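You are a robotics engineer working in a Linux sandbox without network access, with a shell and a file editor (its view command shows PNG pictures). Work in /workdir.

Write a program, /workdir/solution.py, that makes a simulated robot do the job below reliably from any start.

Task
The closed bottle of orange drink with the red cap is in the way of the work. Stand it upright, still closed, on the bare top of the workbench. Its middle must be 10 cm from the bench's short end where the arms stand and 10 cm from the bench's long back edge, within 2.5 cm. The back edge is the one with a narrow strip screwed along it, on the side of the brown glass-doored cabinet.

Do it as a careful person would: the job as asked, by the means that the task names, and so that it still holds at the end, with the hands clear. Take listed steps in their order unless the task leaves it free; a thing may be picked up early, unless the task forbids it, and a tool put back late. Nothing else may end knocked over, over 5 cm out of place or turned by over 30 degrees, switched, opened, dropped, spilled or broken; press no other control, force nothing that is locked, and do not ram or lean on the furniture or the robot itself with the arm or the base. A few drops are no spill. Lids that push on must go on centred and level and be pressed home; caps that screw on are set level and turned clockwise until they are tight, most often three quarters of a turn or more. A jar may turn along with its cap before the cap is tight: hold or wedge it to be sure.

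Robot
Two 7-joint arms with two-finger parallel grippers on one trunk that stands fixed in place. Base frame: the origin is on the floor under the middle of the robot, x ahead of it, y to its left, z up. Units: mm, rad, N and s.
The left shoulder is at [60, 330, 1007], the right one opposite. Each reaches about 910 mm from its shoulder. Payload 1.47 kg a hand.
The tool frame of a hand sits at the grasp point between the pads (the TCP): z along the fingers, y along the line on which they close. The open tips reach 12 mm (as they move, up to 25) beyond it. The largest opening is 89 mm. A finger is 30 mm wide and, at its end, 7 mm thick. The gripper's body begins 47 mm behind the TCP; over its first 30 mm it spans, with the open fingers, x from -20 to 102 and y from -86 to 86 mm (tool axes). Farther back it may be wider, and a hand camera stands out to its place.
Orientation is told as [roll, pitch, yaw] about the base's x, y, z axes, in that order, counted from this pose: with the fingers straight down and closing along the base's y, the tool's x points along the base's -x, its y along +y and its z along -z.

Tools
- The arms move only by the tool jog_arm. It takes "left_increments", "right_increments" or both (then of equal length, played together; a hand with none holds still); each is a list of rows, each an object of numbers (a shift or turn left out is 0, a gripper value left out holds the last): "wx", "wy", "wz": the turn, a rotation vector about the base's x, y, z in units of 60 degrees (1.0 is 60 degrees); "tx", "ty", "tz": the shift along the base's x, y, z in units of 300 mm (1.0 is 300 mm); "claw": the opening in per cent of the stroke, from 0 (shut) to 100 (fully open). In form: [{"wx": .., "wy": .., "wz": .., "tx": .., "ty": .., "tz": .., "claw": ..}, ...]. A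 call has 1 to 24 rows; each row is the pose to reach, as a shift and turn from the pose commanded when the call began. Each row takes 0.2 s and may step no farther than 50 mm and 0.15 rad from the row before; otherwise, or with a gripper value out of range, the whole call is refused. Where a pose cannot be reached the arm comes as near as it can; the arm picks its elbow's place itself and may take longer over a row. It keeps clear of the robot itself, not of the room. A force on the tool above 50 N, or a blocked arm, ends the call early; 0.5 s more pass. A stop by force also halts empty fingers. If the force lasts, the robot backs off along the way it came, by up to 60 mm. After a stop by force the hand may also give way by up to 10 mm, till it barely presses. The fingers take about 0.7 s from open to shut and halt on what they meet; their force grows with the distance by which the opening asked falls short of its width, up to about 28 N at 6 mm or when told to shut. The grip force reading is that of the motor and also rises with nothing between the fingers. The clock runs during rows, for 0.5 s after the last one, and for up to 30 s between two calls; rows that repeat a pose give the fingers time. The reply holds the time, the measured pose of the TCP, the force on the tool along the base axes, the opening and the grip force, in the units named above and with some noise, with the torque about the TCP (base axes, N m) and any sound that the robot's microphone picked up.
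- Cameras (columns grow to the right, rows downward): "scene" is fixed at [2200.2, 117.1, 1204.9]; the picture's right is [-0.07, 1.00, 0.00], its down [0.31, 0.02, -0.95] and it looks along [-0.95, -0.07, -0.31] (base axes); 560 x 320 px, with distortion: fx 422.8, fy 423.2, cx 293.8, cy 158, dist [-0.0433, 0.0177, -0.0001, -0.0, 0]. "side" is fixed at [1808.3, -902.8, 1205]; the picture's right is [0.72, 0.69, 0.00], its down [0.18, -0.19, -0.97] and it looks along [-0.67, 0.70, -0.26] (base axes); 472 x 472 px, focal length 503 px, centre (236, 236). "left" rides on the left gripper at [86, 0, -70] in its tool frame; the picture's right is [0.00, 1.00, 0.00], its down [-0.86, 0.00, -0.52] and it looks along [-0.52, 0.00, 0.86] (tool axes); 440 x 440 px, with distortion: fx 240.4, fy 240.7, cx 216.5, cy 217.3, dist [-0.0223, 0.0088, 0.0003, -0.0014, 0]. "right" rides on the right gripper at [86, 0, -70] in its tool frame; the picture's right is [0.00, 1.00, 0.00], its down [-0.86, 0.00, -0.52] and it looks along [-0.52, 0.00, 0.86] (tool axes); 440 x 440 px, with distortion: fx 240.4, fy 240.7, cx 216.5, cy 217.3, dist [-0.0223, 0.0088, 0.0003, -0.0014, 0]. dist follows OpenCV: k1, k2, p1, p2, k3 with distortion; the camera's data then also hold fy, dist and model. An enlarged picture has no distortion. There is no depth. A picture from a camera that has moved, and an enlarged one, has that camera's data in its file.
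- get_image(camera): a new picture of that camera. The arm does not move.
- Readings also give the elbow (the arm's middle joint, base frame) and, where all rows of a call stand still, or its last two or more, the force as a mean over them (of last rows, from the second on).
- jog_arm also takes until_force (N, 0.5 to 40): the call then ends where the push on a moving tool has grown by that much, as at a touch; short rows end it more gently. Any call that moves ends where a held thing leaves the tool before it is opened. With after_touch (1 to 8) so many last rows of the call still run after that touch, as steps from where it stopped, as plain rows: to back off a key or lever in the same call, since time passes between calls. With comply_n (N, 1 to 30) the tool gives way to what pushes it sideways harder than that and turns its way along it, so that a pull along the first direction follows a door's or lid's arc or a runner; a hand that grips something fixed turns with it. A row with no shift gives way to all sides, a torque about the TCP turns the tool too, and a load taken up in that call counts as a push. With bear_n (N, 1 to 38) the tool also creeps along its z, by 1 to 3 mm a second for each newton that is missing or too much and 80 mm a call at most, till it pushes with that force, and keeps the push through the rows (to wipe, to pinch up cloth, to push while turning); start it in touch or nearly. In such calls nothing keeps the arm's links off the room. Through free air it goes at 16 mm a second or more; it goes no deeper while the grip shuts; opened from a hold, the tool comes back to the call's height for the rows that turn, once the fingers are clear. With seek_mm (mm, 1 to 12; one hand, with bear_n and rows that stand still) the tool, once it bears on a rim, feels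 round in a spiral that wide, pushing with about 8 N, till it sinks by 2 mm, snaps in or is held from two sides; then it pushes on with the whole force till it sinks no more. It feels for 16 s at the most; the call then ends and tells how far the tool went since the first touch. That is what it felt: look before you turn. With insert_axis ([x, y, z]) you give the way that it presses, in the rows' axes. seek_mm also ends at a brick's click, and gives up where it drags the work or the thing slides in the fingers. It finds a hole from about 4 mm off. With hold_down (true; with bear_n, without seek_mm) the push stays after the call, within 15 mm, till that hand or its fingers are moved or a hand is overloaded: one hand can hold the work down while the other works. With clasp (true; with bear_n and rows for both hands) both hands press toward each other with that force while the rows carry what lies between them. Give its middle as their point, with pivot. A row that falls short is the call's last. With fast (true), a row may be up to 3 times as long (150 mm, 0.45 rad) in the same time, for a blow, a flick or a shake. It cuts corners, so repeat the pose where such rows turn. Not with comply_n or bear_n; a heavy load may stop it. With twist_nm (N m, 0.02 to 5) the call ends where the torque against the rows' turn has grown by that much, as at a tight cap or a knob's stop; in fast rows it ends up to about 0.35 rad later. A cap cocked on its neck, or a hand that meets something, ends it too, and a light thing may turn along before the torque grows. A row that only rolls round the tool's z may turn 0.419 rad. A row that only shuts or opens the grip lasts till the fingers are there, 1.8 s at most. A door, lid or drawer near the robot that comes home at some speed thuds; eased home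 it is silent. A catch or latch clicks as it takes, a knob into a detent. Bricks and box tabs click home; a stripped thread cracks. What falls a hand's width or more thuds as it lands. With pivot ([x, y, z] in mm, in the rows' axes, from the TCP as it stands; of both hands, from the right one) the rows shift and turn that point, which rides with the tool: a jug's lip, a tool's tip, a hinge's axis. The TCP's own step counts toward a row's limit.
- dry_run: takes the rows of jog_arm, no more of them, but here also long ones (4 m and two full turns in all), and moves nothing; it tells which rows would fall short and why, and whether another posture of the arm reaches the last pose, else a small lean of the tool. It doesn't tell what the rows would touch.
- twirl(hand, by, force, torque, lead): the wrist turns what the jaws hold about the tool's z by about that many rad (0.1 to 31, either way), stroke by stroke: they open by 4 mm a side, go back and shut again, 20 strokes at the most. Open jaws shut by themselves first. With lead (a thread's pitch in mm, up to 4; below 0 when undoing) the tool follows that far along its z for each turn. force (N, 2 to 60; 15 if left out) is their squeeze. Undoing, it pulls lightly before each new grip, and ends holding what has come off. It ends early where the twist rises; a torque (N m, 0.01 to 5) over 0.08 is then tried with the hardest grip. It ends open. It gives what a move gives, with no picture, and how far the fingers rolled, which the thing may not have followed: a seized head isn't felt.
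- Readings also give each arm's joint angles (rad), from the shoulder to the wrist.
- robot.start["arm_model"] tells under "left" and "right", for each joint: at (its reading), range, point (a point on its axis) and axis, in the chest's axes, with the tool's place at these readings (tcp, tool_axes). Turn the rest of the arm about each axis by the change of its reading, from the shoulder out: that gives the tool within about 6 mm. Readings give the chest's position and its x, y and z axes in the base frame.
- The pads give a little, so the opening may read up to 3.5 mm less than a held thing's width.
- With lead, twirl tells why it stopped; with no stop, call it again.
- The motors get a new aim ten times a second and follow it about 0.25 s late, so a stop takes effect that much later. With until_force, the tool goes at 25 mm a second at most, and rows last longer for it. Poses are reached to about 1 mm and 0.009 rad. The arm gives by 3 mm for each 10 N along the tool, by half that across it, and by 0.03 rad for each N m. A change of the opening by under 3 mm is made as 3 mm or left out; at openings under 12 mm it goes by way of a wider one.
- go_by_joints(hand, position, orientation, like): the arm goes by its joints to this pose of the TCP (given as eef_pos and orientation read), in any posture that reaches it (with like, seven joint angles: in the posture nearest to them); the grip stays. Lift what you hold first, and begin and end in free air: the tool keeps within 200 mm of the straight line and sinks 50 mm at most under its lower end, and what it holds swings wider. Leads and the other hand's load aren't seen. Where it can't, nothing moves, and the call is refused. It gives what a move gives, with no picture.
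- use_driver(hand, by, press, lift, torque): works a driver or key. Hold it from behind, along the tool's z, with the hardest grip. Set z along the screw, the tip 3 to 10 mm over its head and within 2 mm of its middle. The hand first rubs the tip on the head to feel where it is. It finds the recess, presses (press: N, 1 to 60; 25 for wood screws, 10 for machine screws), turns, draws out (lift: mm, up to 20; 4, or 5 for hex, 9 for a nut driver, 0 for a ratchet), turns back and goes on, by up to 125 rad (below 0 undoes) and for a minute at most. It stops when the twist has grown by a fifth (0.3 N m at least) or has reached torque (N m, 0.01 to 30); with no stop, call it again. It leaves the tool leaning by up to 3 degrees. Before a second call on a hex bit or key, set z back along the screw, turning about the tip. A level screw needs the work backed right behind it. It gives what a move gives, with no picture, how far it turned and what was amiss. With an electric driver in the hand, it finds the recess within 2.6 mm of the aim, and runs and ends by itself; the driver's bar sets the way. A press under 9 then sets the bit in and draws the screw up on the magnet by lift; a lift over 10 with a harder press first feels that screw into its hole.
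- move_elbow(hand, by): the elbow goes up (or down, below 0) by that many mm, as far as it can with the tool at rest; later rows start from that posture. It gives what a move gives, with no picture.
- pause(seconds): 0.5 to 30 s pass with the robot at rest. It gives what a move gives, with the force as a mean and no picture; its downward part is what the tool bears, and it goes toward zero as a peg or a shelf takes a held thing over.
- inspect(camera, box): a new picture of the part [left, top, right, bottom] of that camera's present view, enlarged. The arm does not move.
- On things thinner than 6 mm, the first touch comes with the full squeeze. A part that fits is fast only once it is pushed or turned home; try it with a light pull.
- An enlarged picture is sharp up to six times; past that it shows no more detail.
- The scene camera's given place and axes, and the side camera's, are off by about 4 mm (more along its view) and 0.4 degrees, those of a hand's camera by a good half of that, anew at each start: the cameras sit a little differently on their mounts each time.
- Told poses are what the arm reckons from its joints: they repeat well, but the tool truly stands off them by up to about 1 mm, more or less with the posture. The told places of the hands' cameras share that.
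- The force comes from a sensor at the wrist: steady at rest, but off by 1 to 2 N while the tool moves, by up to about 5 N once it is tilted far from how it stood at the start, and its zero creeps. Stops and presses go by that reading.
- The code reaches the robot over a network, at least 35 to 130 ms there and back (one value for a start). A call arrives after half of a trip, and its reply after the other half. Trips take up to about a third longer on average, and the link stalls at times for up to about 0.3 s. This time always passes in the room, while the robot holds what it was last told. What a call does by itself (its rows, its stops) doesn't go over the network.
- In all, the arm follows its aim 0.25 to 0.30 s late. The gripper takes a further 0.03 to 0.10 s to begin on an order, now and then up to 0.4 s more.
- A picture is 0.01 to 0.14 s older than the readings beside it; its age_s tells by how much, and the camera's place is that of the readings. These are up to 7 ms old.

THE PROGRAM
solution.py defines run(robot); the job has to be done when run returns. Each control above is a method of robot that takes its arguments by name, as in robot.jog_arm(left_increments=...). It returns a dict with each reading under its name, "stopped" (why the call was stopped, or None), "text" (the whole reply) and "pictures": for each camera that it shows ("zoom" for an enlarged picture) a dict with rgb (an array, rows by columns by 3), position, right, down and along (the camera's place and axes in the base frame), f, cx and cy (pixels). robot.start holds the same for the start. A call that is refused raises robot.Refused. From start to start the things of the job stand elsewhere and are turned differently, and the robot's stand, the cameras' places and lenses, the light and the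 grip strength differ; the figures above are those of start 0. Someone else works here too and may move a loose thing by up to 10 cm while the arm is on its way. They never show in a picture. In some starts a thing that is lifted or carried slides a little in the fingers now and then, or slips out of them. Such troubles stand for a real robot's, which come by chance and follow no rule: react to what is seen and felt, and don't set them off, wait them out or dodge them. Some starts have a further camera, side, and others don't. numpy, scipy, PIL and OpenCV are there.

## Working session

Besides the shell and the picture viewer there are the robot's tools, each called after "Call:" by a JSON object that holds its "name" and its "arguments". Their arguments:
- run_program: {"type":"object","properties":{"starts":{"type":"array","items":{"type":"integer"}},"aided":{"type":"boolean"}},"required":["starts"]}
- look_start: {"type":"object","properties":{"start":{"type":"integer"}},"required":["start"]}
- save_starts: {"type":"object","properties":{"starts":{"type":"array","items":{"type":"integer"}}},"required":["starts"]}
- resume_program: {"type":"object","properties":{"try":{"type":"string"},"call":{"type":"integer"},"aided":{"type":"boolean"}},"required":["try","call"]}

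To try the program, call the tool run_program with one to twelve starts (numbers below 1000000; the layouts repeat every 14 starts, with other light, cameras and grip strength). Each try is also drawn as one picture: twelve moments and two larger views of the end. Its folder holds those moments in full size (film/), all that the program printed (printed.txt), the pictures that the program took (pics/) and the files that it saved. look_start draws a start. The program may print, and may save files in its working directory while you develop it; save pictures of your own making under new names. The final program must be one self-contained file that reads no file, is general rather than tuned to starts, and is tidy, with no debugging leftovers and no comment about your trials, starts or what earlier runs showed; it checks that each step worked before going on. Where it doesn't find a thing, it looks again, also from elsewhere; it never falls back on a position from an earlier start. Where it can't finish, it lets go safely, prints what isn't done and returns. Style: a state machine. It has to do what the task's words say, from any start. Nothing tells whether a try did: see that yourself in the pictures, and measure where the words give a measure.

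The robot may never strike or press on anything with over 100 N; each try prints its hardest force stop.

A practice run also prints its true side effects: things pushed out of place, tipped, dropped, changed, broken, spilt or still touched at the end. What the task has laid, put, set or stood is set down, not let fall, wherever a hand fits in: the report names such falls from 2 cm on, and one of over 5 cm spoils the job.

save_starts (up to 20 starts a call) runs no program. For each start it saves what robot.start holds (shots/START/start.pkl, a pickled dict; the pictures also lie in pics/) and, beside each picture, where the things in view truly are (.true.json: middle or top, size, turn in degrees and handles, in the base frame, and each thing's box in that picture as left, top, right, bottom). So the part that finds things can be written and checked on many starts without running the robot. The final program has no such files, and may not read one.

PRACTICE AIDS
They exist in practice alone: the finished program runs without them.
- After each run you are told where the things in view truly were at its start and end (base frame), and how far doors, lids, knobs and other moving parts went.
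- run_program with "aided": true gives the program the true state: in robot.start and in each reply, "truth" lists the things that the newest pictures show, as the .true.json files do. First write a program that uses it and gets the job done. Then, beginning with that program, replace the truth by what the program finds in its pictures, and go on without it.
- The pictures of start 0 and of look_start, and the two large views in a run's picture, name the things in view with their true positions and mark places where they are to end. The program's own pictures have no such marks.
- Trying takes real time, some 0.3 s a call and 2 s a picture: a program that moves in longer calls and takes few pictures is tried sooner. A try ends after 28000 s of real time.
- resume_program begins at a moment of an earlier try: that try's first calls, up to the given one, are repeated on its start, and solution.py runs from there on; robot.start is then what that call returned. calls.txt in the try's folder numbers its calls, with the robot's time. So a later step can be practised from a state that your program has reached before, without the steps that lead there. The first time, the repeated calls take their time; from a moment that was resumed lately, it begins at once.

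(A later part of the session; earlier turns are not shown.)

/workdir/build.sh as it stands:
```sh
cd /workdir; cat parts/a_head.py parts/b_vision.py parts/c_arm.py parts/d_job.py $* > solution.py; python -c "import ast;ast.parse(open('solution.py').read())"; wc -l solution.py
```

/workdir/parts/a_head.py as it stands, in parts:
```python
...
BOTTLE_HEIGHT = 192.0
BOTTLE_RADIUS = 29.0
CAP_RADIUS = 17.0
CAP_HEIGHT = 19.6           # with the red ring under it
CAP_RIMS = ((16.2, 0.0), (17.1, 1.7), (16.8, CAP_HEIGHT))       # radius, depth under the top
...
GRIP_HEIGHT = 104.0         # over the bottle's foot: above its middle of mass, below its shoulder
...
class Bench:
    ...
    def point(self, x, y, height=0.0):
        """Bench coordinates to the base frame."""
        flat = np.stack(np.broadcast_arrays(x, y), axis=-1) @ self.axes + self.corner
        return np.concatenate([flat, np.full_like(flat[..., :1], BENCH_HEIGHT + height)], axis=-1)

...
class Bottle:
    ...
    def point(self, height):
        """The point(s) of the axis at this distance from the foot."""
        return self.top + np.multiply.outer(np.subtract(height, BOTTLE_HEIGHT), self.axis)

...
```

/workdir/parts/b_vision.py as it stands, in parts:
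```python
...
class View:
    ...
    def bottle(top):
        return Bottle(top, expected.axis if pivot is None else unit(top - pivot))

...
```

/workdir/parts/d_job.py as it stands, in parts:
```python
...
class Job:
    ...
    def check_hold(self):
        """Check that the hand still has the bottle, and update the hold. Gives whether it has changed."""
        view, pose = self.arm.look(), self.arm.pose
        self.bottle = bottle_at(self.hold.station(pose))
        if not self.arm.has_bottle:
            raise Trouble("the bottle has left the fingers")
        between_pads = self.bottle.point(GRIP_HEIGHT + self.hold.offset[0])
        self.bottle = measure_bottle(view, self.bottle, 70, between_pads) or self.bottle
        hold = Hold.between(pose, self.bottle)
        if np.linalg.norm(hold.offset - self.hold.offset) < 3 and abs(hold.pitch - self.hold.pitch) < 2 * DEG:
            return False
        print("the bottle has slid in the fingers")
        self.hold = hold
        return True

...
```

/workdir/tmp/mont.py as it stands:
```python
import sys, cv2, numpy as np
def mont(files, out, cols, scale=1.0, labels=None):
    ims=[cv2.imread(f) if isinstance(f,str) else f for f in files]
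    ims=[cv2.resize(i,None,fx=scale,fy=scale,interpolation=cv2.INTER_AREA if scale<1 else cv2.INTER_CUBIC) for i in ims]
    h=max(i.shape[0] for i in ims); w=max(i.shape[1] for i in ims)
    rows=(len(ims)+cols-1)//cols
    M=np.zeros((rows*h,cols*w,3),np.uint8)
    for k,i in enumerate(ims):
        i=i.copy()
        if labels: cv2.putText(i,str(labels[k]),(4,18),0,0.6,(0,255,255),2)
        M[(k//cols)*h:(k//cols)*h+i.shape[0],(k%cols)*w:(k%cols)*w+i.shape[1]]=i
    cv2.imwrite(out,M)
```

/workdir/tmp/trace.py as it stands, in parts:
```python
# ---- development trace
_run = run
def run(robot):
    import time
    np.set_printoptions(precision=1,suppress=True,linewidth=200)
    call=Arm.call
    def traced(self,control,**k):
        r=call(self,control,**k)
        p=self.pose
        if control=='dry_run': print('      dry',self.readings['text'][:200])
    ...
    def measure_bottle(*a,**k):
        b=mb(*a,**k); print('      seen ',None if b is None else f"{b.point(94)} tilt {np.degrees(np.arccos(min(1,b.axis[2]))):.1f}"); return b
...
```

Call:
{"name": "run_program", "arguments": {"starts": [105,106,107,108,109,110,111], "aided": true}}

```text
start 105: the program ran to its end; ended at 63 s after 57 calls; force stops 0; side effects: none; picture: runs/018_start105/film.png
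truly, at the start (base frame, mm): drink bottle middle [753.0, -276.0, 832.0], turned 140.0 degrees; near bench end top [912.0, 78.0, 720.0], turned -45.0 degrees; bottle cap middle [753.0, -276.0, 922.0], turned 140.0 degrees
truly, at the end (base frame, mm): drink bottle middle [457.0, 42.0, 814.0], turned 178.0 degrees; near bench end top [912.0, 78.0, 720.0], turned -45.0 degrees; bottle cap middle [457.0, 42.0, 904.0], turned 178.0 degrees
-0.3  1.9 -1.5  1.2  2.5] 
      truth [635.0, -149.0, 851.0] tilt 0 ahead -7.1 up -11.0 lean 0.0 axis at tcp -7.1 cap [635.0, -149.0, 942.0]
      seen  [ 637.3 -152.   851.1] tilt 0.6
     45.9 jog_a r [582. -90. 864.] [-33.  10.] open 46.8 F [ 2.1  0.6 -2.6] q [ 1.   0.6 -0.2  2.  -1.6  1.2  2.6] 
      truth [576.0, -85.0, 853.0] tilt 0 ahead -8.1 up -10.8 lean 0.5 axis at tcp -8.0 cap [577.0, -85.0, 943.0]
      seen  [579.2 -88.7 853. ] tilt 1.1
     47.6 jog_a r [522. -24. 863.] [-25.  10.] open 46.8 F [ 2.7  0.4 -2.1] q [ 1.1  0.6 -0.1  2.1 -1.6  1.3  2.6] 
      truth [516.0, -21.0, 852.0] tilt 0 ahead -7.0 up -11.2 lean 0.0 axis at tcp -7.0 cap [516.0, -21.0, 943.0]
      seen  [519.  -23.2 852.3] tilt 0.8
     49.4 jog_a r [463.  38. 863.] [-17.  10.] open 46.8 F [ 2.6  0.5 -2. ] q [ 1.2  0.5 -0.1  2.1 -1.5  1.3  2.6] 
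      truth [457.0, 41.0, 851.0] tilt 0 ahead -6.9 up -11.6 lean 0.0 axis at tcp -6.9 cap [457.0, 41.0, 942.0]
      seen  [460.   39.  851.8] tilt 0.5
state: set_down
     50.5 pause r [463.  38. 863.] [-17.  10.] open 46.8 F [ 2.6  0.9 -2.1] q [ 1.2  0.5 -0.1  2.1 -1.5  1.3  2.6] 
     53.5 jog_a r [464.  39. 825.] [-18.  11.] open 46.8 F [ 2.7  0.9 -2.1] q [ 1.2  0.6 -0.1  2.  -1.6  1.3  2.7] stopped in row 12 (right hand): the force on the tool changed by as much as was asked; the commanded pose now lies on the row's line, as far along as the tool got
     54.6 pause r [464.  39. 826.] [-17.  10.] open 46.8 F [ 2.6  1.1 -1.9] q [ 1.2  0.6 -0.1  2.  -1.6  1.3  2.7] 
     55.6 jog_a r [464.  39. 825.] [-18.  10.] open 46.8 F [1.6 0.1 3.2] q [ 1.2  0.7 -0.1  2.  -1.6  1.3  2.7] 
     56.7 pause r [464.  39. 825.] [-18.  10.] open 46.8 F [1.9 0.3 4.4] q [ 1.2  0.7 -0.1  2.  -1.6  1.3  2.7] 
      truth [457.0, 42.0, 814.0] tilt 0 ahead -7.3 up -11.2 lean 0.0 axis at tcp -7.3 cap [457.0, 42.0, 905.0]
      seen  [460.4  40.  814.1] tilt 0.7
state: release
     58.8 jog_a r [464.  39. 825.] [-17.  10.] open 88.8 F [2.6 0.3 1.7] q [ 1.2  0.7 -0.1  2.  -1.6  1.3  2.7] 
     60.4 jog_a r [374.  67. 842.] [-17.  11.] open 88.8 F [2.5 0.8 1.8] q [ 1.3  0.6  0.   2.1 -1.4  1.5  2.7] 
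state: verify
      truth [457.0, 42.0, 814.0] tilt 0 ahead 86.2 up -27.5 lean 0.0 axis at tcp 86.2 cap [457.0, 42.0, 904.0]
      seen  [461.5  40.7 813.9] tilt 0.0
     62.5 jog_a r [ 374.   66. 1026.] [-17.  10.] open 88.8 F [2.7 0.5 1.8] q [ 1.3  0.2  0.1  2.1 -1.4  1.6  2.3] 
done: the bottle stands 100 mm from the back edge and 102 mm from the near end

start 106: the program ran to its end; ended at 65 s after 57 calls; force stops 0; side effects: none; picture: runs/018_start106/film.png
truly, at the start (base frame, mm): drink bottle middle [676.0, -257.0, 832.0], turned 78.0 degrees; near bench end top [841.0, 78.0, 720.0], turned -45.0 degrees; bottle cap middle [676.0, -257.0, 922.0], turned 78.0 degrees
truly, at the end (base frame, mm): drink bottle middle [393.0, 36.0, 814.0], turned 134.0 degrees; near bench end top [841.0, 78.0, 720.0], turned -45.0 degrees; bottle cap middle [393.0, 36.0, 904.0], turned 134.0 degrees
 2.3  0.6  0.3 -2.2] 
      truth [563.0, -140.0, 855.0] tilt 0 ahead -9.4 up -7.2 lean 0.6 axis at tcp -9.3 cap [563.0, -139.0, 946.0]
      seen  [ 564.2 -135.6  852.4] tilt 0.6
     48.5 jog_a r [507. -72. 862.] [86. 10.] open 48.1 F [ 0.7  0.1 -4.8] q [ 2.  -1.3 -1.8  2.3  0.6  0.4 -2.2] 
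      truth [506.0, -81.0, 855.0] tilt 0 ahead -9.1 up -7.2 lean 0.0 axis at tcp -9.1 cap [506.0, -81.0, 946.0]
      seen  [506.3 -76.8 851.9] tilt 0.4
     50.2 jog_a r [448. -14. 862.] [97. 10.] open 48.1 F [ 0.7  0.2 -4.7] q [ 2.1 -1.3 -1.8  2.4  0.5  0.4 -2.2] 
      truth [449.0, -23.0, 855.0] tilt 0 ahead -9.6 up -7.5 lean 0.6 axis at tcp -9.5 cap [449.0, -22.0, 946.0]
      seen  [448.4 -18.4 852.5] tilt 0.5
     52.0 jog_a r [390.  45. 863.] [108.  10.] open 48.1 F [ 0.6  0.2 -4.6] q [ 2.3 -1.3 -1.9  2.3  0.5  0.5 -2.2] 
      truth [393.0, 36.0, 856.0] tilt 0 ahead -9.0 up -7.2 lean 0.0 axis at tcp -9.0 cap [393.0, 36.0, 947.0]
      seen  [391.9  39.9 853. ] tilt 0.2
state: set_down
     53.2 pause r [390.  44. 863.] [108.  10.] open 48.1 F [ 0.7  0.3 -4.5] q [ 2.3 -1.3 -1.9  2.3  0.5  0.5 -2.2] 
     56.4 jog_a r [390.  45. 821.] [108.  10.] open 48.1 F [ 0.4  0.3 -4.4] q [ 2.4 -1.3 -1.9  2.3  0.5  0.5 -2.2] stopped in row 13 (right hand): the force on the tool changed by as much as was asked; the commanded pose now lies on the row's line, as far along as the tool got
     57.5 pause r [390.  45. 822.] [108.  10.] open 48.1 F [ 0.4  0.5 -4.4] q [ 2.4 -1.3 -1.9  2.3  0.5  0.5 -2.2] 
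     58.6 jog_a r [390.  45. 821.] [108.  10.] open 48.1 F [ 0.3  0.2 -1.9] q [ 2.4 -1.3 -1.9  2.3  0.5  0.5 -2.2] 
     59.7 pause r [390.  45. 821.] [108.  10.] open 48.1 F [ 0.5  0.2 -1. ] q [ 2.4 -1.3 -1.9  2.3  0.5  0.5 -2.2] 
      truth [393.0, 37.0, 814.0] tilt 1 ahead -8.9 up -7.3 lean 0.0 axis at tcp -8.9 cap [393.0, 37.0, 905.0]
      seen  [391.5  40.7 811.2] tilt 0.6
state: release
     61.0 jog_a r [390.  46. 820.] [108.  10.] open 88.7 F [ 0.6  0.2 -0.7] q [ 2.4 -1.3 -1.9  2.3  0.5  0.5 -2.2] 
     62.7 jog_a r [419. -43. 837.] [108.  10.] open 88.7 F [ 0.4  0.4 -0.6] q [ 2.1 -1.2 -2.   2.3  0.4  0.7 -2.2] 
state: verify
      truth [393.0, 36.0, 814.0] tilt 0 ahead 83.3 up -22.9 lean 0.0 axis at tcp 83.3 cap [393.0, 36.0, 904.0]
      seen  [391.6  41.2 810.7] tilt 0.0
     64.8 jog_a r [ 419.  -43. 1027.] [108.  10.] open 88.7 F [ 0.4  0.6 -0.4] q [ 1.9 -1.  -1.5  2.3  0.5  0.9 -1.9] 
done: the bottle stands 99 mm from the back edge and 101 mm from the near end

start 107: the program ran to its end; ended at 62 s after 56 calls; force stops 0; side effects: none; picture: runs/018_start107/film.png
truly, at the start (base frame, mm): drink bottle middle [822.0, 70.0, 832.0], turned -93.0 degrees; near bench end top [877.0, 113.0, 720.0], turned -45.0 degrees; bottle cap middle [822.0, 70.0, 922.0], turned -93.0 degrees
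truly, at the end (base frame, mm): drink bottle middle [421.0, 76.0, 814.0], turned -79.0 degrees; near bench end top [877.0, 113.0, 720.0], turned -45.0 degrees; bottle cap middle [421.0, 76.0, 904.0], turned -79.0 degrees
 0.6 -4. ] q [ 1.1  0.8 -0.5  1.7 -1.4  1.   2.5] 
      truth [662.0, 74.0, 858.0] tilt 0 ahead -7.3 up -5.1 lean 0.0 axis at tcp -7.3 cap [662.0, 74.0, 949.0]
      seen  [665.8  75.2 852.5] tilt 1.9
     45.8 jog_a l [588.  77. 863.] [35. 10.] open 48.7 F [-0.1  0.6 -3.9] q [ 1.3  0.7 -0.5  1.9 -1.4  1.1  2.5] 
      truth [582.0, 74.0, 858.0] tilt 0 ahead -7.0 up -5.4 lean 0.2 axis at tcp -7.0 cap [583.0, 73.0, 949.0]
      seen  [585.7  74.9 852.8] tilt 1.6
     47.7 jog_a l [508.  79. 862.] [38. 10.] open 48.7 F [-0.2  0.2 -3.7] q [ 1.4  0.6 -0.4  2.1 -1.3  1.3  2.6] 
      truth [502.0, 75.0, 857.0] tilt 0 ahead -6.7 up -5.2 lean 0.0 axis at tcp -6.7 cap [502.0, 75.0, 947.0]
      seen  [505.   76.4 851.4] tilt 2.1
     49.4 jog_a l [427.  81. 863.] [40. 10.] open 48.7 F [-0.1  0.  -3.9] q [ 1.5  0.5 -0.4  2.2 -1.1  1.4  2.6] 
      truth [422.0, 76.0, 858.0] tilt 0 ahead -7.3 up -5.3 lean 0.0 axis at tcp -7.3 cap [422.0, 76.0, 948.0]
      seen  [424.9  78.5 852.3] tilt 1.4
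state: set_down
     50.5 pause l [428.  81. 864.] [40. 10.] open 48.7 F [-0.1  0.2 -3.8] q [ 1.5  0.5 -0.4  2.2 -1.1  1.4  2.6] 
     53.8 jog_a l [428.  80. 819.] [40. 10.] open 48.7 F [-0.2  0.3 -3.8] q [ 1.5  0.6 -0.4  2.1 -1.1  1.3  2.7] stopped in row 14 (left hand): the force on the tool changed by as much as was asked; the commanded pose now lies on the row's line, as far along as the tool got
     54.9 pause l [427.  80. 819.] [40. 10.] open 48.7 F [ 0.7  0.2 -1.6] q [ 1.5  0.6 -0.4  2.1 -1.1  1.3  2.7] 
     56.0 jog_a l [427.  80. 819.] [40. 10.] open 48.7 F [-1.1  0.2  1.7] q [ 1.5  0.6 -0.4  2.1 -1.1  1.3  2.7] 
     57.0 pause l [427.  80. 819.] [40. 10.] open 48.7 F [-0.8  0.6  2.8] q [ 1.5  0.6 -0.4  2.1 -1.1  1.3  2.7] 
      truth [422.0, 76.0, 814.0] tilt 0 ahead -6.8 up -5.1 lean -0.4 axis at tcp -6.8 cap [422.0, 75.0, 905.0]
      seen  [425.   77.6 808.7] tilt 1.8
state: release
     58.7 jog_a l [427.  80. 819.] [40. 10.] open 88.3 F [-0.2  0.4  0. ] q [ 1.5  0.6 -0.4  2.1 -1.1  1.3  2.7] 
     60.3 jog_a l [356.  19. 834.] [40. 10.] open 88.3 F [-0.1 -0.1  0.1] q [ 1.6  0.7 -0.3  2.  -1.   1.5  2.6] 
state: verify
      truth [421.0, 76.0, 814.0] tilt 0 ahead 86.5 up -19.8 lean 0.0 axis at tcp 86.5 cap [421.0, 76.0, 904.0]
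      seen  [423.7  81.  807.8] tilt 0.0
     62.4 jog_a l [ 356.   20. 1028.] [40. 10.] open 88.3 F [-0.4  0.   0.5] q [ 1.6  0.2 -0.3  2.  -1.1  1.8  2.3] 
done: the bottle stands 97 mm from the back edge and 101 mm from the near end

start 108: the program ran to its end; ended at 65 s after 60 calls; force stops 0; side effects: none; picture: runs/018_start108/film.png
truly, at the start (base frame, mm): drink bottle middle [803.0, -215.0, 832.0], turned 53.0 degrees; near bench end top [877.0, 113.0, 720.0], turned -45.0 degrees; bottle cap middle [803.0, -215.0, 922.0], turned 53.0 degrees
truly, at the end (base frame, mm): drink bottle middle [422.0, 75.0, 814.0], turned 78.0 degrees; near bench end top [877.0, 113.0, 720.0], turned -45.0 degrees; bottle cap middle [422.0, 75.0, 904.0], turned 78.0 degrees
1.7  1.   2.6] 
      truth [651.0, -99.0, 856.0] tilt 0 ahead -6.6 up -10.5 lean 0.0 axis at tcp -6.6 cap [651.0, -99.0, 947.0]
      seen  [ 652.1 -101.1  852.4] tilt 1.9
     48.1 jog_a r [581. -43. 866.] [-21.  10.] open 48.8 F [-1.2 -0.8 -4.1] q [ 1.1  0.6 -0.3  2.  -1.7  1.1  2.6] 
      truth [575.0, -40.0, 856.0] tilt 0 ahead -6.5 up -10.1 lean 0.0 axis at tcp -6.5 cap [575.0, -40.0, 946.0]
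      seen  [576.3 -41.6 851.9] tilt 1.6
     49.8 jog_a r [504.  16. 866.] [-17.  10.] open 48.8 F [-1.1 -0.7 -4.2] q [ 1.2  0.5 -0.2  2.1 -1.6  1.2  2.6] 
      truth [498.0, 18.0, 856.0] tilt 0 ahead -6.8 up -10.1 lean 0.6 axis at tcp -6.7 cap [499.0, 18.0, 947.0]
      seen  [499.8  16.7 852.2] tilt 1.5
     51.5 jog_a r [427.  74. 867.] [-12.  10.] open 48.8 F [-1.3 -1.2 -3.7] q [ 1.3  0.5 -0.1  2.1 -1.5  1.3  2.6] 
      truth [421.0, 75.0, 856.0] tilt 0 ahead -6.0 up -10.8 lean 0.0 axis at tcp -6.0 cap [421.0, 75.0, 947.0]
      seen  [422.1  74.3 852.4] tilt 1.3
state: set_down
     52.7 pause r [427.  73. 867.] [-12.  11.] open 48.8 F [-1.6 -1.2 -3.9] q [ 1.3  0.5 -0.1  2.1 -1.5  1.3  2.6] 
     55.9 jog_a r [429.  74. 824.] [-12.  11.] open 48.8 F [-1.5 -0.7 -3.4] q [ 1.3  0.6 -0.1  2.  -1.6  1.3  2.7] stopped in row 13 (right hand): the force on the tool changed by as much as was asked; the commanded pose now lies on the row's line, as far along as the tool got
     57.0 pause r [429.  74. 825.] [-12.  10.] open 48.8 F [-1.6 -0.7 -3.5] q [ 1.3  0.6 -0.1  2.  -1.6  1.3  2.7] 
     58.0 jog_a r [429.  74. 824.] [-12.  11.] open 48.8 F [-2.6 -1.6  1.7] q [ 1.3  0.6 -0.1  2.  -1.6  1.3  2.7] 
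     59.1 pause r [429.  74. 824.] [-12.  10.] open 48.8 F [-2.5 -1.3  3.2] q [ 1.3  0.7 -0.1  2.  -1.6  1.3  2.7] 
      truth [423.0, 75.0, 814.0] tilt 0 ahead -6.0 up -10.5 lean 0.0 axis at tcp -6.0 cap [423.0, 75.0, 905.0]
      seen  [424.1  74.4 810.3] tilt 1.5
state: release
     60.8 jog_a r [429.  74. 824.] [-12.  10.] open 88.4 F [-1.4 -0.7  0.4] q [ 1.3  0.6 -0.1  2.  -1.6  1.3  2.7] 
     62.4 jog_a r [337.  93. 841.] [-12.  10.] open 88.4 F [-1.6 -1.1  0.1] q [ 1.5  0.6  0.   2.1 -1.4  1.5  2.7] 
state: verify
      truth [422.0, 75.0, 814.0] tilt 0 ahead 86.6 up -27.3 lean 0.0 axis at tcp 86.6 cap [422.0, 75.0, 904.0]
      seen  [428.5  75.8 808.5] tilt 0.0
     64.5 jog_a r [ 337.   93. 1027.] [-12.  11.] open 88.4 F [-1.6 -1.1  0.3] q [ 1.4  0.2  0.   2.1 -1.4  1.5  2.3] 
done: the bottle stands 103 mm from the back edge and 104 mm from the near end

start 109: the program ran to its end; ended at 62 s after 57 calls; force stops 0; side effects: none; picture: runs/018_start109/film.png
truly, at the start (base frame, mm): drink bottle middle [699.0, -154.0, 832.0], turned 128.0 degrees; near bench end top [891.0, -28.0, 720.0], turned -135.0 degrees
truly, at the end (base frame, mm): drink bottle middle [852.0, 425.0, 814.0], turned -173.0 degrees; near bench end top [891.0, -28.0, 720.0], turned -135.0 degrees; bottle cap middle [852.0, 425.0, 904.0], turned -173.0 degrees
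.4  0.8  0.1  1.6 -2.1  1.   2.5] 
      truth [775.0, 134.0, 851.0] tilt 0 ahead -5.3 up -10.6 lean 0.0 axis at tcp -5.3 cap [775.0, 134.0, 942.0]
      seen  [776.4 134.1 852.1] tilt 1.0
     46.4 jog_a l [806. 235. 862.] [32. 10.] open 47.2 F [-0.4 -0.8 -1.9] q [ 0.3  0.9  0.   1.5 -2.   1.   2.4] 
      truth [802.0, 233.0, 851.0] tilt 0 ahead -4.6 up -10.7 lean -0.3 axis at tcp -4.7 cap [802.0, 232.0, 942.0]
      seen  [802.7 233.1 851.5] tilt 0.5
     48.0 jog_a l [830. 332. 863.] [42. 10.] open 47.2 F [ 0.1 -1.2 -1.7] q [ 0.2  0.9  0.   1.4 -1.9  1.   2.4] 
      truth [826.0, 329.0, 853.0] tilt 0 ahead -5.1 up -10.2 lean 0.1 axis at tcp -5.1 cap [827.0, 328.0, 943.0]
      seen  [827.3 329.3 853.3] tilt 0.5
     49.7 jog_a l [854. 429. 862.] [52. 10.] open 47.2 F [ 0.4 -1.9 -1.5] q [ 0.1  1.1 -0.   1.1 -1.8  1.   2.2] 
      truth [851.0, 425.0, 851.0] tilt 0 ahead -5.1 up -10.7 lean 0.0 axis at tcp -5.1 cap [851.0, 425.0, 942.0]
      seen  [851.7 425.7 852.1] tilt 1.0
state: set_down
     50.8 pause l [854. 429. 862.] [52. 10.] open 47.2 F [ 0.2 -1.5 -1.5] q [ 0.1  1.1 -0.   1.1 -1.8  1.   2.2] 
     53.9 jog_a l [856. 429. 824.] [52. 10.] open 47.2 F [ 0.6 -1.4  0.1] q [ 0.1  1.2 -0.   1.1 -1.8  1.   2.3] stopped in row 12 (left hand): the force on the tool changed by as much as was asked; the commanded pose now lies on the row's line, as far along as the tool got
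     54.9 pause l [855. 429. 824.] [52. 10.] open 47.2 F [ 0.2 -1.4 -0.8] q [ 0.1  1.2 -0.   1.1 -1.8  1.   2.3] 
     55.9 jog_a l [855. 429. 824.] [52. 10.] open 47.2 F [ 0.1 -1.7  0.7] q [ 0.1  1.2 -0.   1.1 -1.8  1.   2.3] 
     57.0 pause l [855. 429. 824.] [52. 10.] open 47.2 F [ 0.4 -1.8  1.5] q [ 0.1  1.2 -0.   1.1 -1.8  1.   2.3] 
      truth [852.0, 425.0, 814.0] tilt 0 ahead -4.8 up -10.2 lean 0.0 axis at tcp -4.8 cap [852.0, 425.0, 904.0]
      seen  [852.6 425.5 814.5] tilt 0.9
state: release
     58.2 jog_a l [855. 429. 823.] [52. 10.] open 88.7 F [ 0.1 -1.4  2. ] q [ 0.1  1.2 -0.   1.1 -1.8  1.   2.3] 
     59.8 jog_a l [797. 355. 839.] [52. 10.] open 88.7 F [ 0.2 -1.2  2.3] q [ 0.2  1.  -0.   1.4 -1.8  1.1  2.4] 
state: verify
      truth [852.0, 425.0, 814.0] tilt 0 ahead 88.5 up -25.3 lean 0.0 axis at tcp 88.5 cap [852.0, 425.0, 904.0]
      seen  [853.  428.2 814.4] tilt 0.0
     61.9 jog_a l [ 798.  356. 1027.] [52. 10.] open 88.7 F [ 0.5 -1.3  1.9] q [ 0.2  0.6  0.   1.4 -1.6  1.1  2.1] 
done: the bottle stands 98 mm from the back edge and 99 mm from the near end

start 110: the program ran to its end; ended at 62 s after 55 calls; force stops 0; side effects: none; picture: runs/018_start110/film.png
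truly, at the start (base frame, mm): drink bottle middle [753.0, -90.0, 832.0], turned 22.0 degrees; near bench end top [947.0, 114.0, 720.0], turned -45.0 degrees; bottle cap middle [753.0, -90.0, 922.0], turned 22.0 degrees
truly, at the end (base frame, mm): drink bottle middle [494.0, 75.0, 814.0], turned 45.0 degrees; near bench end top [947.0, 114.0, 720.0], turned -45.0 degrees; bottle cap middle [494.0, 75.0, 904.0], turned 45.0 degrees
 q [ 0.6  0.7  0.   1.7 -1.9  1.1  2.5] 
      truth [689.0, -48.0, 852.0] tilt 0 ahead -6.4 up -10.5 lean 0.0 axis at tcp -6.4 cap [689.0, -48.0, 943.0]
      seen  [690.8 -48.1 852.4] tilt 0.4
     46.3 jog_a r [631.  -9. 863.] [-14.  10.] open 47.2 F [-0.8 -2.5 -3.4] q [ 0.7  0.7  0.1  1.9 -2.   1.2  2.6] 
      truth [624.0, -8.0, 852.0] tilt 0 ahead -6.8 up -11.0 lean 0.0 axis at tcp -6.8 cap [624.0, -8.0, 943.0]
      seen  [626.3  -7.6 852.4] tilt 0.6
     47.7 jog_a r [565.  33. 862.] [-8. 10.] open 47.2 F [-0.7 -1.9 -3.3] q [ 0.8  0.6  0.1  2.  -2.   1.2  2.6] 
      truth [558.0, 33.0, 852.0] tilt 0 ahead -7.1 up -10.5 lean 0.6 axis at tcp -7.0 cap [559.0, 33.0, 943.0]
      seen  [560.4  33.4 852.2] tilt 0.5
     49.2 jog_a r [501.  75. 862.] [-2. 10.] open 47.2 F [-0.8 -2.1 -3.2] q [ 0.9  0.5  0.2  2.1 -1.9  1.3  2.6] 
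      truth [494.0, 75.0, 852.0] tilt 0 ahead -6.9 up -10.3 lean 0.0 axis at tcp -6.9 cap [494.0, 74.0, 942.0]
      seen  [496.2  75.2 852. ] tilt 0.4
state: set_down
     50.3 pause r [501.  75. 862.] [-2. 10.] open 47.2 F [-0.9 -2.  -3.1] q [ 0.9  0.5  0.2  2.1 -2.   1.3  2.6] 
     53.3 jog_a r [501.  75. 825.] [-2. 10.] open 47.2 F [-0.8 -1.9 -3. ] q [ 0.9  0.6  0.2  2.1 -2.   1.3  2.7] stopped in row 12 (right hand): the force on the tool changed by as much as was asked; the commanded pose now lies on the row's line, as far along as the tool got
     54.3 pause r [501.  75. 825.] [-2. 10.] open 47.2 F [-0.8 -1.8 -3. ] q [ 0.9  0.6  0.2  2.1 -2.   1.3  2.7] 
     55.3 jog_a r [501.  75. 825.] [-2. 10.] open 47.2 F [-1.7 -2.3  1.6] q [ 0.9  0.6  0.2  2.1 -2.   1.3  2.7] 
     56.4 pause r [501.  75. 825.] [-2. 10.] open 47.2 F [-1.1 -1.8  3.4] q [ 0.9  0.6  0.2  2.1 -2.   1.3  2.7] 
      truth [494.0, 75.0, 814.0] tilt 0 ahead -6.9 up -10.6 lean 0.0 axis at tcp -6.9 cap [494.0, 75.0, 905.0]
      seen  [496.2  75.4 814. ] tilt 0.1
state: release
     58.5 jog_a r [500.  75. 824.] [-2. 10.] open 88.4 F [-1.1 -1.8  0.9] q [ 0.9  0.7  0.2  2.1 -2.   1.3  2.7] 
     60.0 jog_a r [407.  78. 839.] [-2. 10.] open 88.4 F [-0.9 -1.9  0.6] q [ 1.   0.5  0.3  2.2 -1.8  1.4  2.7] 
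state: verify
      truth [494.0, 75.0, 814.0] tilt 0 ahead 86.8 up -25.1 lean 0.0 axis at tcp 86.8 cap [494.0, 75.0, 904.0]
      seen  [498.4  76.1 813.5] tilt 0.0
     62.1 jog_a r [ 406.   78. 1027.] [-2. 10.] open 88.4 F [-1.2 -1.8  0.7] q [ 0.9  0.1  0.3  2.2 -1.6  1.3  2.3] 
done: the bottle stands 101 mm from the back edge and 103 mm from the near end

start 111: the program ran to its end; ended at 58 s after 52 calls; force stops 0; side effects: none; picture: runs/018_start111/film.png
truly, at the start (base frame, mm): drink bottle middle [702.0, 47.0, 832.0], turned -141.0 degrees; near bench end top [877.0, 113.0, 720.0], turned -45.0 degrees; bottle cap middle [702.0, 47.0, 922.0], turned -141.0 degrees
truly, at the end (base frame, mm): drink bottle middle [425.0, 74.0, 814.0], turned -124.0 degrees; near bench end top [877.0, 113.0, 720.0], turned -45.0 degrees; bottle cap middle [425.0, 74.0, 904.0], turned -124.0 degrees
5  0.2 -3.9] q [ 1.1  0.9 -0.6  1.6 -1.6  0.8  2.5] 
      truth [703.0, 48.0, 852.0] tilt 0 ahead -4.5 up -9.8 lean 0.0 axis at tcp -4.5 cap [703.0, 48.0, 943.0]
      seen  [703.4  48.  851.2] tilt 0.3
     41.4 jog_a l [615.  59. 863.] [28. 10.] open 46.7 F [ 0.7  0.4 -4.3] q [ 1.3  0.7 -0.6  1.9 -1.5  1.   2.5] 
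      truth [611.0, 56.0, 853.0] tilt 0 ahead -4.9 up -10.4 lean 0.0 axis at tcp -4.9 cap [611.0, 56.0, 944.0]
      seen  [611.6  56.7 852.3] tilt 0.1
     43.3 jog_a l [521.  66. 862.] [34. 10.] open 46.7 F [ 0.7  0.1 -4.3] q [ 1.4  0.6 -0.5  2.1 -1.3  1.2  2.6] 
      truth [517.0, 63.0, 853.0] tilt 0 ahead -5.2 up -9.5 lean 0.5 axis at tcp -5.2 cap [518.0, 63.0, 943.0]
      seen  [517.9  63.7 851.7] tilt 0.1
     45.0 jog_a l [429.  77. 862.] [40. 10.] open 46.7 F [ 0.3  0.1 -4.6] q [ 1.5  0.5 -0.4  2.2 -1.1  1.4  2.6] 
      truth [425.0, 73.0, 853.0] tilt 0 ahead -5.6 up -9.3 lean 0.0 axis at tcp -5.6 cap [425.0, 73.0, 943.0]
      seen  [426.2  74.2 851.4] tilt 0.6
state: set_down
     46.2 pause l [429.  77. 863.] [40. 10.] open 46.7 F [ 0.3  0.2 -4.3] q [ 1.6  0.5 -0.4  2.2 -1.1  1.4  2.6] 
     49.3 jog_a l [429.  76. 824.] [40. 10.] open 46.7 F [ 0.3  0.1 -4.2] q [ 1.5  0.7 -0.4  2.1 -1.1  1.3  2.7] stopped in row 12 (left hand): the force on the tool changed by as much as was asked; the commanded pose now lies on the row's line, as far along as the tool got
     50.4 pause l [429.  76. 824.] [40. 10.] open 46.7 F [ 0.3  0.  -4.1] q [ 1.5  0.6 -0.4  2.1 -1.1  1.3  2.7] 
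     51.4 jog_a l [429.  76. 824.] [40. 10.] open 46.7 F [-0.4  0.7  1.7] q [ 1.5  0.6 -0.4  2.1 -1.1  1.3  2.7] 
     52.5 pause l [429.  76. 824.] [40. 10.] open 46.7 F [0.  0.7 2.2] q [ 1.5  0.6 -0.4  2.1 -1.1  1.3  2.7] 
      truth [425.0, 73.0, 814.0] tilt 0 ahead -5.3 up -9.9 lean 0.0 axis at tcp -5.3 cap [425.0, 73.0, 905.0]
      seen  [426.   73.8 812.8] tilt 0.1
state: release
     54.3 jog_a l [429.  76. 824.] [40. 10.] open 88.5 F [ 0.4 -0.1 -0.4] q [ 1.5  0.6 -0.4  2.1 -1.1  1.3  2.7] 
     56.1 jog_a l [357.  16. 838.] [40. 10.] open 88.5 F [ 0.1  0.  -0.2] q [ 1.6  0.7 -0.3  2.  -1.   1.5  2.6] 
state: verify
      truth [425.0, 74.0, 814.0] tilt 0 ahead 89.5 up -24.3 lean 0.0 axis at tcp 89.5 cap [425.0, 74.0, 904.0]
      seen  [426.7  74.4 812.2] tilt 0.0
     58.2 jog_a l [ 357.   16. 1027.] [40. 10.] open 88.5 F [ 0.2  0.2 -0.2] q [ 1.7  0.2 -0.3  2.  -1.1  1.8  2.3] 
done: the bottle stands 100 mm from the back edge and 101 mm from the near end
```

```bash
cd /workdir && for d in runs/017_* runs/018_*; do echo $d slid $(grep -c "has slid" $d/printed.txt) $(grep -E "trouble|not where|poor|dry.*short" $d/printed.txt | cut -c1-100); done; sed -n '/state: grasp/,/44.8/p' runs/017_start103/printed.txt | cut -c1-130; python - <<'E'
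import sys; sys.path.insert(0,'tmp')
from mont import mont; import cv2
mont([cv2.imread(f'runs/{r}/film.png')[:600] for r in ('017_start104','018_start106')],'tmp/m.png',1)
E
```

```text
runs/017_start100 slid 0
runs/017_start101 slid 0
runs/017_start102 slid 1
runs/017_start103 slid 1
runs/017_start104 slid 0
runs/017_start98 slid 0
runs/017_start99 slid 0
runs/018_start105 slid 0
runs/018_start106 slid 0
runs/018_start107 slid 0
runs/018_start108 slid 1
runs/018_start109 slid 0
runs/018_start110 slid 0
runs/018_start111 slid 0
state: grasp
      truth [689.0, -234.0, 832.0] tilt 0 ahead -3.8 up -9.8 lean 0.0 axis at tcp -3.8 cap [689.0, -234.0, 922.0]
      seen  [ 689.8 -232.8  832.5] tilt 0.0
     38.5 jog_a r [ 693. -236.  842.] [-51.  10.] open 47.1 F [-0.1  0.6  2.3] q [ 0.7  0.8 -0.2  1.7 -1.5  1.2  2.5] 
      truth [690.0, -234.0, 832.0] tilt 0 ahead -3.6 up -10.5 lean 0.4 axis at tcp -3.5 cap [691.0, -234.0, 922.0]
      seen  [ 690.8 -232.7  832.6] tilt 0.0
state: carry
     40.0 jog_a r [ 693. -236.  861.] [-51.  10.] open 46.8 F [ 0.8  0.9 -3.9] q [ 0.7  0.8 -0.2  1.7 -1.5  1.2  2.5] 
      truth [690.0, -235.0, 841.0] tilt 11 ahead -3.1 up -20.2 lean -11.4 axis at tcp -7.2 cap [679.0, -221.0, 929.0]
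      seen  [ 694.  -237.3  841.7] tilt 15.3
the bottle has slid in the fingers
     41.3 jog_a r [ 692. -236.  872.] [-51.  25.] open 46.8 F [ 0.3  0.8 -3.8] q [ 0.6  0.6 -0.2  1.7 -1.3  1.   2.3] 
      truth [687.0, -230.0, 853.0] tilt 4 ahead -7.6 up -18.5 lean 4.1 axis at tcp -6.3 cap [691.0, -235.0, 943.0]
      seen  [ 689.4 -232.7  852.8] tilt 0.6
     43.1 jog_a r [ 636. -169.  871.] [-43.  25.] open 46.8 F [ 0.3  1.2 -3.8] q [ 0.7  0.5 -0.1  1.9 -1.4  1.   2.4] 
      truth [629.0, -164.0, 852.0] tilt 4 ahead -8.4 up -18.7 lean 3.6 axis at tcp -7.3 cap [633.0, -168.0, 943.0]
      seen  [ 632.6 -166.9  852.4] tilt 0.6
     44.8 jog_a r [579. -99. 871.] [-35.  25.] open 46.8 F [ 0.5  0.2 -4. ] q [ 0.8  0.4 -0.   2.  -1.4  1.1  2.4] 
```

View /workdir/tmp/m.png

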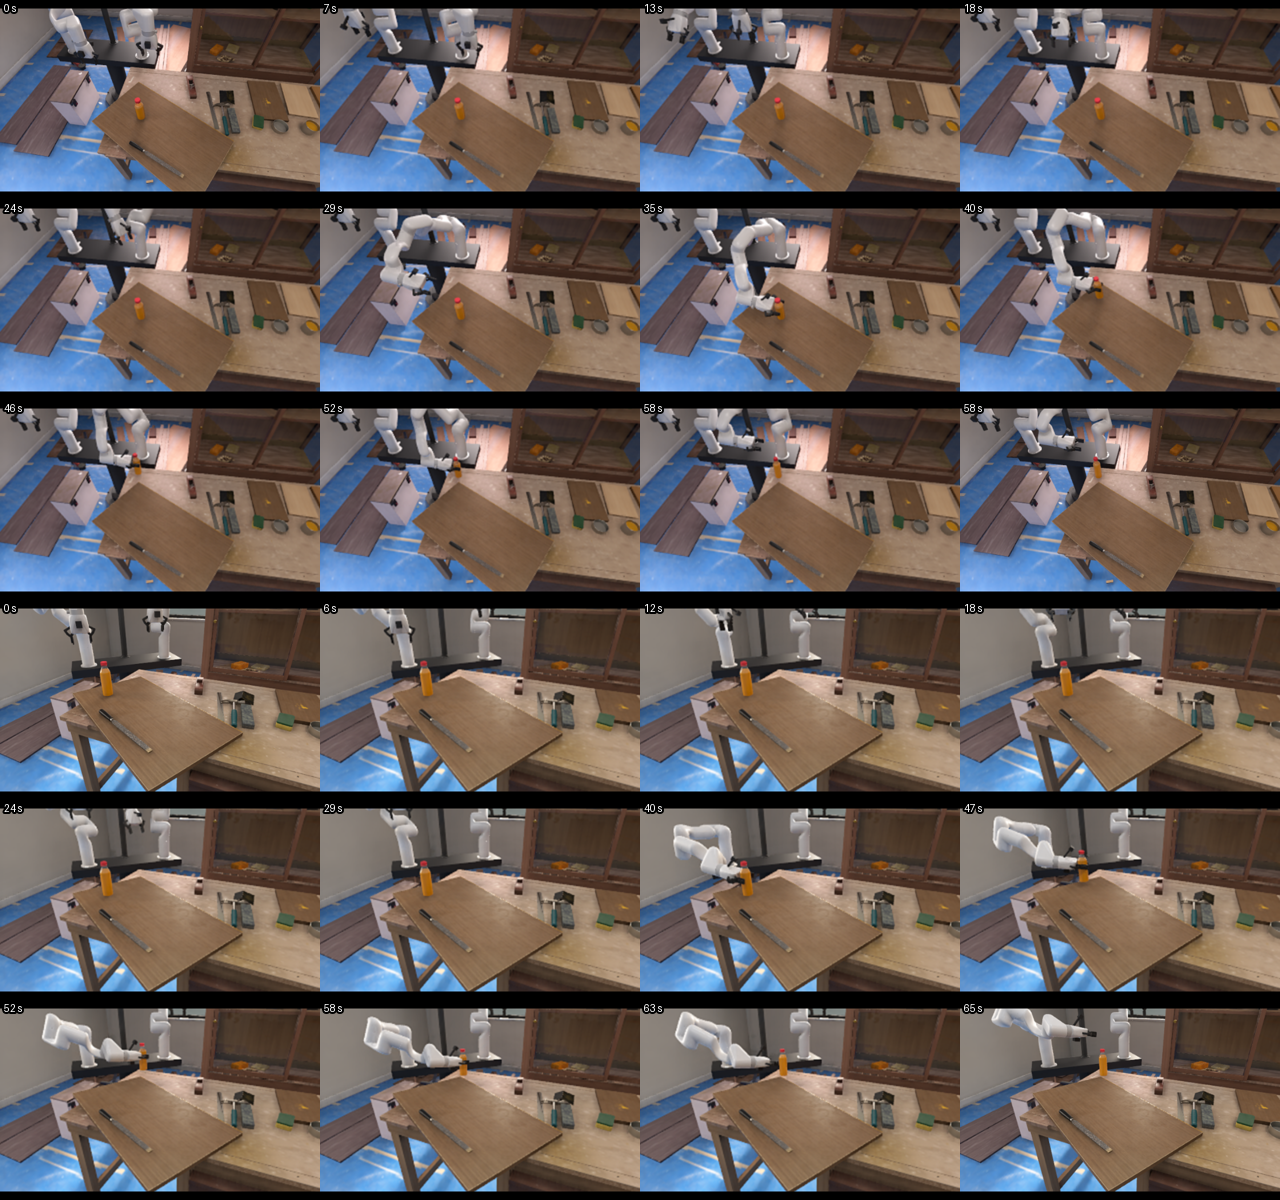

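```bash
cd /workdir && python - <<'E'
def sub(s,a,b):
    assert s.count(a)==1,(s.count(a),a); return s.replace(a,b)
p='parts/a_head.py'; s=open(p).read()
s=sub(s,"BOTTLE_RADIUS = 29.0\n","BOTTLE_RADIUS = 29.0\nMASS_HEIGHT = 82.0          # of its middle of mass, about which it turns when it slides in the fingers\n")
open(p,'w').write(s)
p='parts/d_job.py'; s=open(p).read()
s=sub(s,'''        between_pads = self.bottle.point(GRIP_HEIGHT + self.hold.offset[0])
        self.bottle = measure_bottle(view, self.bottle, 70, between_pads) or self.bottle''','''        self.bottle = measure_bottle(view, self.bottle, 70, self.bottle.point(MASS_HEIGHT)) or self.bottle''')
open(p,'w').write(s)
p='tmp/trace.py'; s=open(p).read()
s=s.replace("_run = run\n","""_run = run
import builtins
def print(*a):
    line=' '.join(map(str,a))
    with open('trace.txt','a') as f: f.write(line+'\\n')
    if not line.startswith((' ','state:')): builtins.print(line)
""")
open(p,'w').write(s)
E
cat > tmp/summ.py <<'E'
import sys,glob,re,numpy as np
for pat in sys.argv[1:]:
  for d in sorted(glob.glob(f'/workdir/runs/{pat}_start*'),key=lambda d:int(d.split('start')[-1])):
    f=glob.glob(d+'/**/trace.txt',recursive=True)
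    if not f: print(d,'no trace'); continue
    t=open(f[0]).read(); states=''.join(l.split()[1][0].upper() if l.split()[1] in('recover','give_up','plan') else '.' for l in t.splitlines() if l.startswith('state:'))
    tr=[np.array(eval(x)) for x in re.findall(r'truth (\[[^\]]*\])',t.split('state: carry')[0])]
    moved=np.linalg.norm(tr[0]-tr[-1]) if tr else -1
    tilt=max([int(x) for x in re.findall(r'truth \[[^\]]*\] tilt (\d+)',t)] or [0])
    print(d.split('/')[-1],states,'moved %.0f'%moved,'maxtilt',tilt,'none',t.count('seen  None'),'dryfail',len(re.findall('dry.*short',t)))
E
sh build.sh tmp/trace.py
```

```text
1002 solution.py
```

Call:
{"name": "run_program", "arguments": {"starts": [103,200,201,202,203,204,205,206,207,208,209,210], "aided": true}}

```text
start 103: the program ran to its end; ended at 59 s after 55 calls; force stops 0; side effects: none; picture: runs/019_start103/film.png
truly, at the start (base frame, mm): drink bottle middle [689.0, -234.0, 832.0], turned -124.0 degrees; near bench end top [912.0, 78.0, 720.0], turned -45.0 degrees; bottle cap middle [689.0, -234.0, 922.0], turned -124.0 degrees
truly, at the end (base frame, mm): drink bottle middle [461.0, 40.0, 814.0], turned -91.0 degrees; near bench end top [912.0, 78.0, 720.0], turned -45.0 degrees; bottle cap middle [461.0, 40.0, 904.0], turned -91.0 degrees
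done: the bottle stands 101 mm from the back edge and 102 mm from the near end

start 200: the program ran to its end; ended at 59 s after 54 calls; force stops 0; side effects: none; picture: runs/019_start200/film.png
truly, at the start (base frame, mm): drink bottle middle [742.0, 11.0, 832.0], turned -46.0 degrees; near bench end top [912.0, 149.0, 720.0], turned -45.0 degrees; bottle cap middle [742.0, 11.0, 922.0], turned -46.0 degrees
truly, at the end (base frame, mm): drink bottle middle [458.0, 109.0, 814.0], turned -23.0 degrees; near bench end top [912.0, 149.0, 720.0], turned -45.0 degrees; bottle cap middle [458.0, 109.0, 904.0], turned -23.0 degrees
done: the bottle stands 102 mm from the back edge and 100 mm from the near end

start 201: the program ran to its end; ended at 67 s after 59 calls; force stops 0; side effects: none; picture: runs/019_start201/film.png
truly, at the start (base frame, mm): drink bottle middle [690.0, -234.0, 832.0], turned -124.0 degrees; near bench end top [912.0, 78.0, 720.0], turned -45.0 degrees; bottle cap middle [690.0, -234.0, 922.0], turned -124.0 degrees
truly, at the end (base frame, mm): drink bottle middle [456.0, 42.0, 814.0], turned -91.0 degrees; near bench end top [912.0, 78.0, 720.0], turned -45.0 degrees; bottle cap middle [456.0, 42.0, 904.0], turned -92.0 degrees
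the bottle has slid in the fingers
the bottle has slid in the fingers
done: the bottle stands 100 mm from the back edge and 102 mm from the near end

start 202: the program ran to its end; ended at 63 s after 57 calls; force stops 0; side effects: none; picture: runs/019_start202/film.png
truly, at the start (base frame, mm): drink bottle middle [696.0, 469.0, 832.0], turned 33.0 degrees; near bench end top [590.0, 700.0, 720.0], turned 0.0 degrees; bottle cap middle [696.0, 469.0, 922.0], turned 33.0 degrees
truly, at the end (base frame, mm): drink bottle middle [298.0, 349.0, 814.0], turned 43.0 degrees; near bench end top [590.0, 700.0, 720.0], turned 0.0 degrees; bottle cap middle [298.0, 349.0, 904.0], turned 43.0 degrees
done: the bottle stands 100 mm from the back edge and 101 mm from the near end

start 203: the program ran to its end; ended at 91 s after 91 calls; force stops 0; side effects: none; picture: runs/019_start203/film.png
truly, at the start (base frame, mm): drink bottle middle [753.0, -276.0, 832.0], turned 140.0 degrees; near bench end top [912.0, 78.0, 720.0], turned -45.0 degrees; bottle cap middle [753.0, -276.0, 922.0], turned 140.0 degrees
truly, at the end (base frame, mm): drink bottle middle [460.0, 40.0, 814.0], turned 178.0 degrees; near bench end top [912.0, 78.0, 720.0], turned -45.0 degrees; bottle cap middle [460.0, 40.0, 904.0], turned 178.0 degrees
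the bottle has slid in the fingers
the bottle has slid in the fingers
the hold has become poor: the bottle is set down here
the bottle has slid in the fingers
the bottle has slid in the fingers
done: the bottle stands 102 mm from the back edge and 100 mm from the near end

start 204: the program ran to its end; ended at 66 s after 57 calls; force stops 0; side effects: none; picture: runs/019_start204/film.png
truly, at the start (base frame, mm): drink bottle middle [676.0, -257.0, 832.0], turned 78.0 degrees; near bench end top [841.0, 78.0, 720.0], turned -45.0 degrees; bottle cap middle [676.0, -257.0, 922.0], turned 78.0 degrees
truly, at the end (base frame, mm): drink bottle middle [391.0, 37.0, 814.0], turned 133.0 degrees; near bench end top [841.0, 78.0, 720.0], turned -45.0 degrees; bottle cap middle [391.0, 37.0, 904.0], turned 133.0 degrees
done: the bottle stands 99 mm from the back edge and 102 mm from the near end

start 205: the program ran to its end; ended at 59 s after 55 calls; force stops 0; side effects: none; picture: runs/019_start205/film.png
truly, at the start (base frame, mm): drink bottle middle [822.0, 70.0, 832.0], turned -93.0 degrees; near bench end top [877.0, 113.0, 720.0], turned -45.0 degrees; bottle cap middle [822.0, 70.0, 922.0], turned -93.0 degrees; wooden hand plane middle [788.0, 334.0, 755.0], turned -33.0 degrees
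truly, at the end (base frame, mm): drink bottle middle [424.0, 70.0, 814.0], turned -78.0 degrees; near bench end top [877.0, 113.0, 720.0], turned -45.0 degrees; bottle cap middle [424.0, 70.0, 904.0], turned -78.0 degrees
done: the bottle stands 98 mm from the back edge and 100 mm from the near end

start 206: the program ran to its end; ended at 68 s after 58 calls; force stops 0; side effects: none; picture: runs/019_start206/film.png
truly, at the start (base frame, mm): drink bottle middle [803.0, -215.0, 832.0], turned 53.0 degrees; near bench end top [877.0, 113.0, 720.0], turned -45.0 degrees; bottle cap middle [803.0, -215.0, 922.0], turned 53.0 degrees
truly, at the end (base frame, mm): drink bottle middle [422.0, 75.0, 814.0], turned 73.0 degrees; near bench end top [877.0, 113.0, 720.0], turned -45.0 degrees; bottle cap middle [422.0, 75.0, 904.0], turned 73.0 degrees
done: the bottle stands 100 mm from the back edge and 102 mm from the near end

start 207: the program ran to its end; ended at 70 s after 62 calls; force stops 0; side effects: none; picture: runs/019_start207/film.png
truly, at the start (base frame, mm): drink bottle middle [699.0, -154.0, 832.0], turned 128.0 degrees; near bench end top [891.0, -28.0, 720.0], turned -135.0 degrees; bottle cap middle [699.0, -154.0, 922.0], turned 128.0 degrees; flat file middle [564.0, -236.0, 745.0], turned -69.0 degrees; large laminated panel middle [692.0, -107.0, 729.0], turned -75.0 degrees
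truly, at the end (base frame, mm): drink bottle middle [851.0, 428.0, 814.0], turned -172.0 degrees; near bench end top [891.0, -28.0, 720.0], turned -135.0 degrees; bottle cap middle [851.0, 428.0, 904.0], turned -172.0 degrees
the bottle has slid in the fingers
done: the bottle stands 101 mm from the back edge and 98 mm from the near end

start 208: the program ran to its end; ended at 63 s after 56 calls; force stops 0; side effects: none; picture: runs/019_start208/film.png
truly, at the start (base frame, mm): drink bottle middle [753.0, -90.0, 832.0], turned 22.0 degrees; near bench end top [947.0, 114.0, 720.0], turned -45.0 degrees; bottle cap middle [753.0, -90.0, 922.0], turned 22.0 degrees
truly, at the end (base frame, mm): drink bottle middle [494.0, 75.0, 814.0], turned 45.0 degrees; near bench end top [947.0, 114.0, 720.0], turned -45.0 degrees; bottle cap middle [494.0, 75.0, 904.0], turned 45.0 degrees
done: the bottle stands 100 mm from the back edge and 102 mm from the near end

start 209: the program ran to its end; ended at 60 s after 53 calls; force stops 0; side effects: none; picture: runs/019_start209/film.png
truly, at the start (base frame, mm): drink bottle middle [702.0, 48.0, 832.0], turned -141.0 degrees; near bench end top [877.0, 113.0, 720.0], turned -45.0 degrees; bottle cap middle [702.0, 48.0, 922.0], turned -141.0 degrees; wooden hand plane middle [788.0, 334.0, 755.0], turned -33.0 degrees
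truly, at the end (base frame, mm): drink bottle middle [426.0, 77.0, 814.0], turned -123.0 degrees; near bench end top [877.0, 113.0, 720.0], turned -45.0 degrees; bottle cap middle [426.0, 77.0, 904.0], turned -123.0 degrees
done: the bottle stands 95 mm from the back edge and 102 mm from the near end

start 210: the program ran to its end; ended at 65 s after 57 calls; force stops 0; side effects: none; picture: runs/019_start210/film.png
truly, at the start (base frame, mm): drink bottle middle [875.0, -82.0, 832.0], turned -66.0 degrees; near bench end top [841.0, 78.0, 720.0], turned -45.0 degrees
truly, at the end (base frame, mm): drink bottle middle [393.0, 39.0, 814.0], turned 30.0 degrees; near bench end top [841.0, 78.0, 720.0], turned -45.0 degrees; bottle cap middle [393.0, 39.0, 904.0], turned 30.0 degrees
done: the bottle stands 99 mm from the back edge and 102 mm from the near end
```

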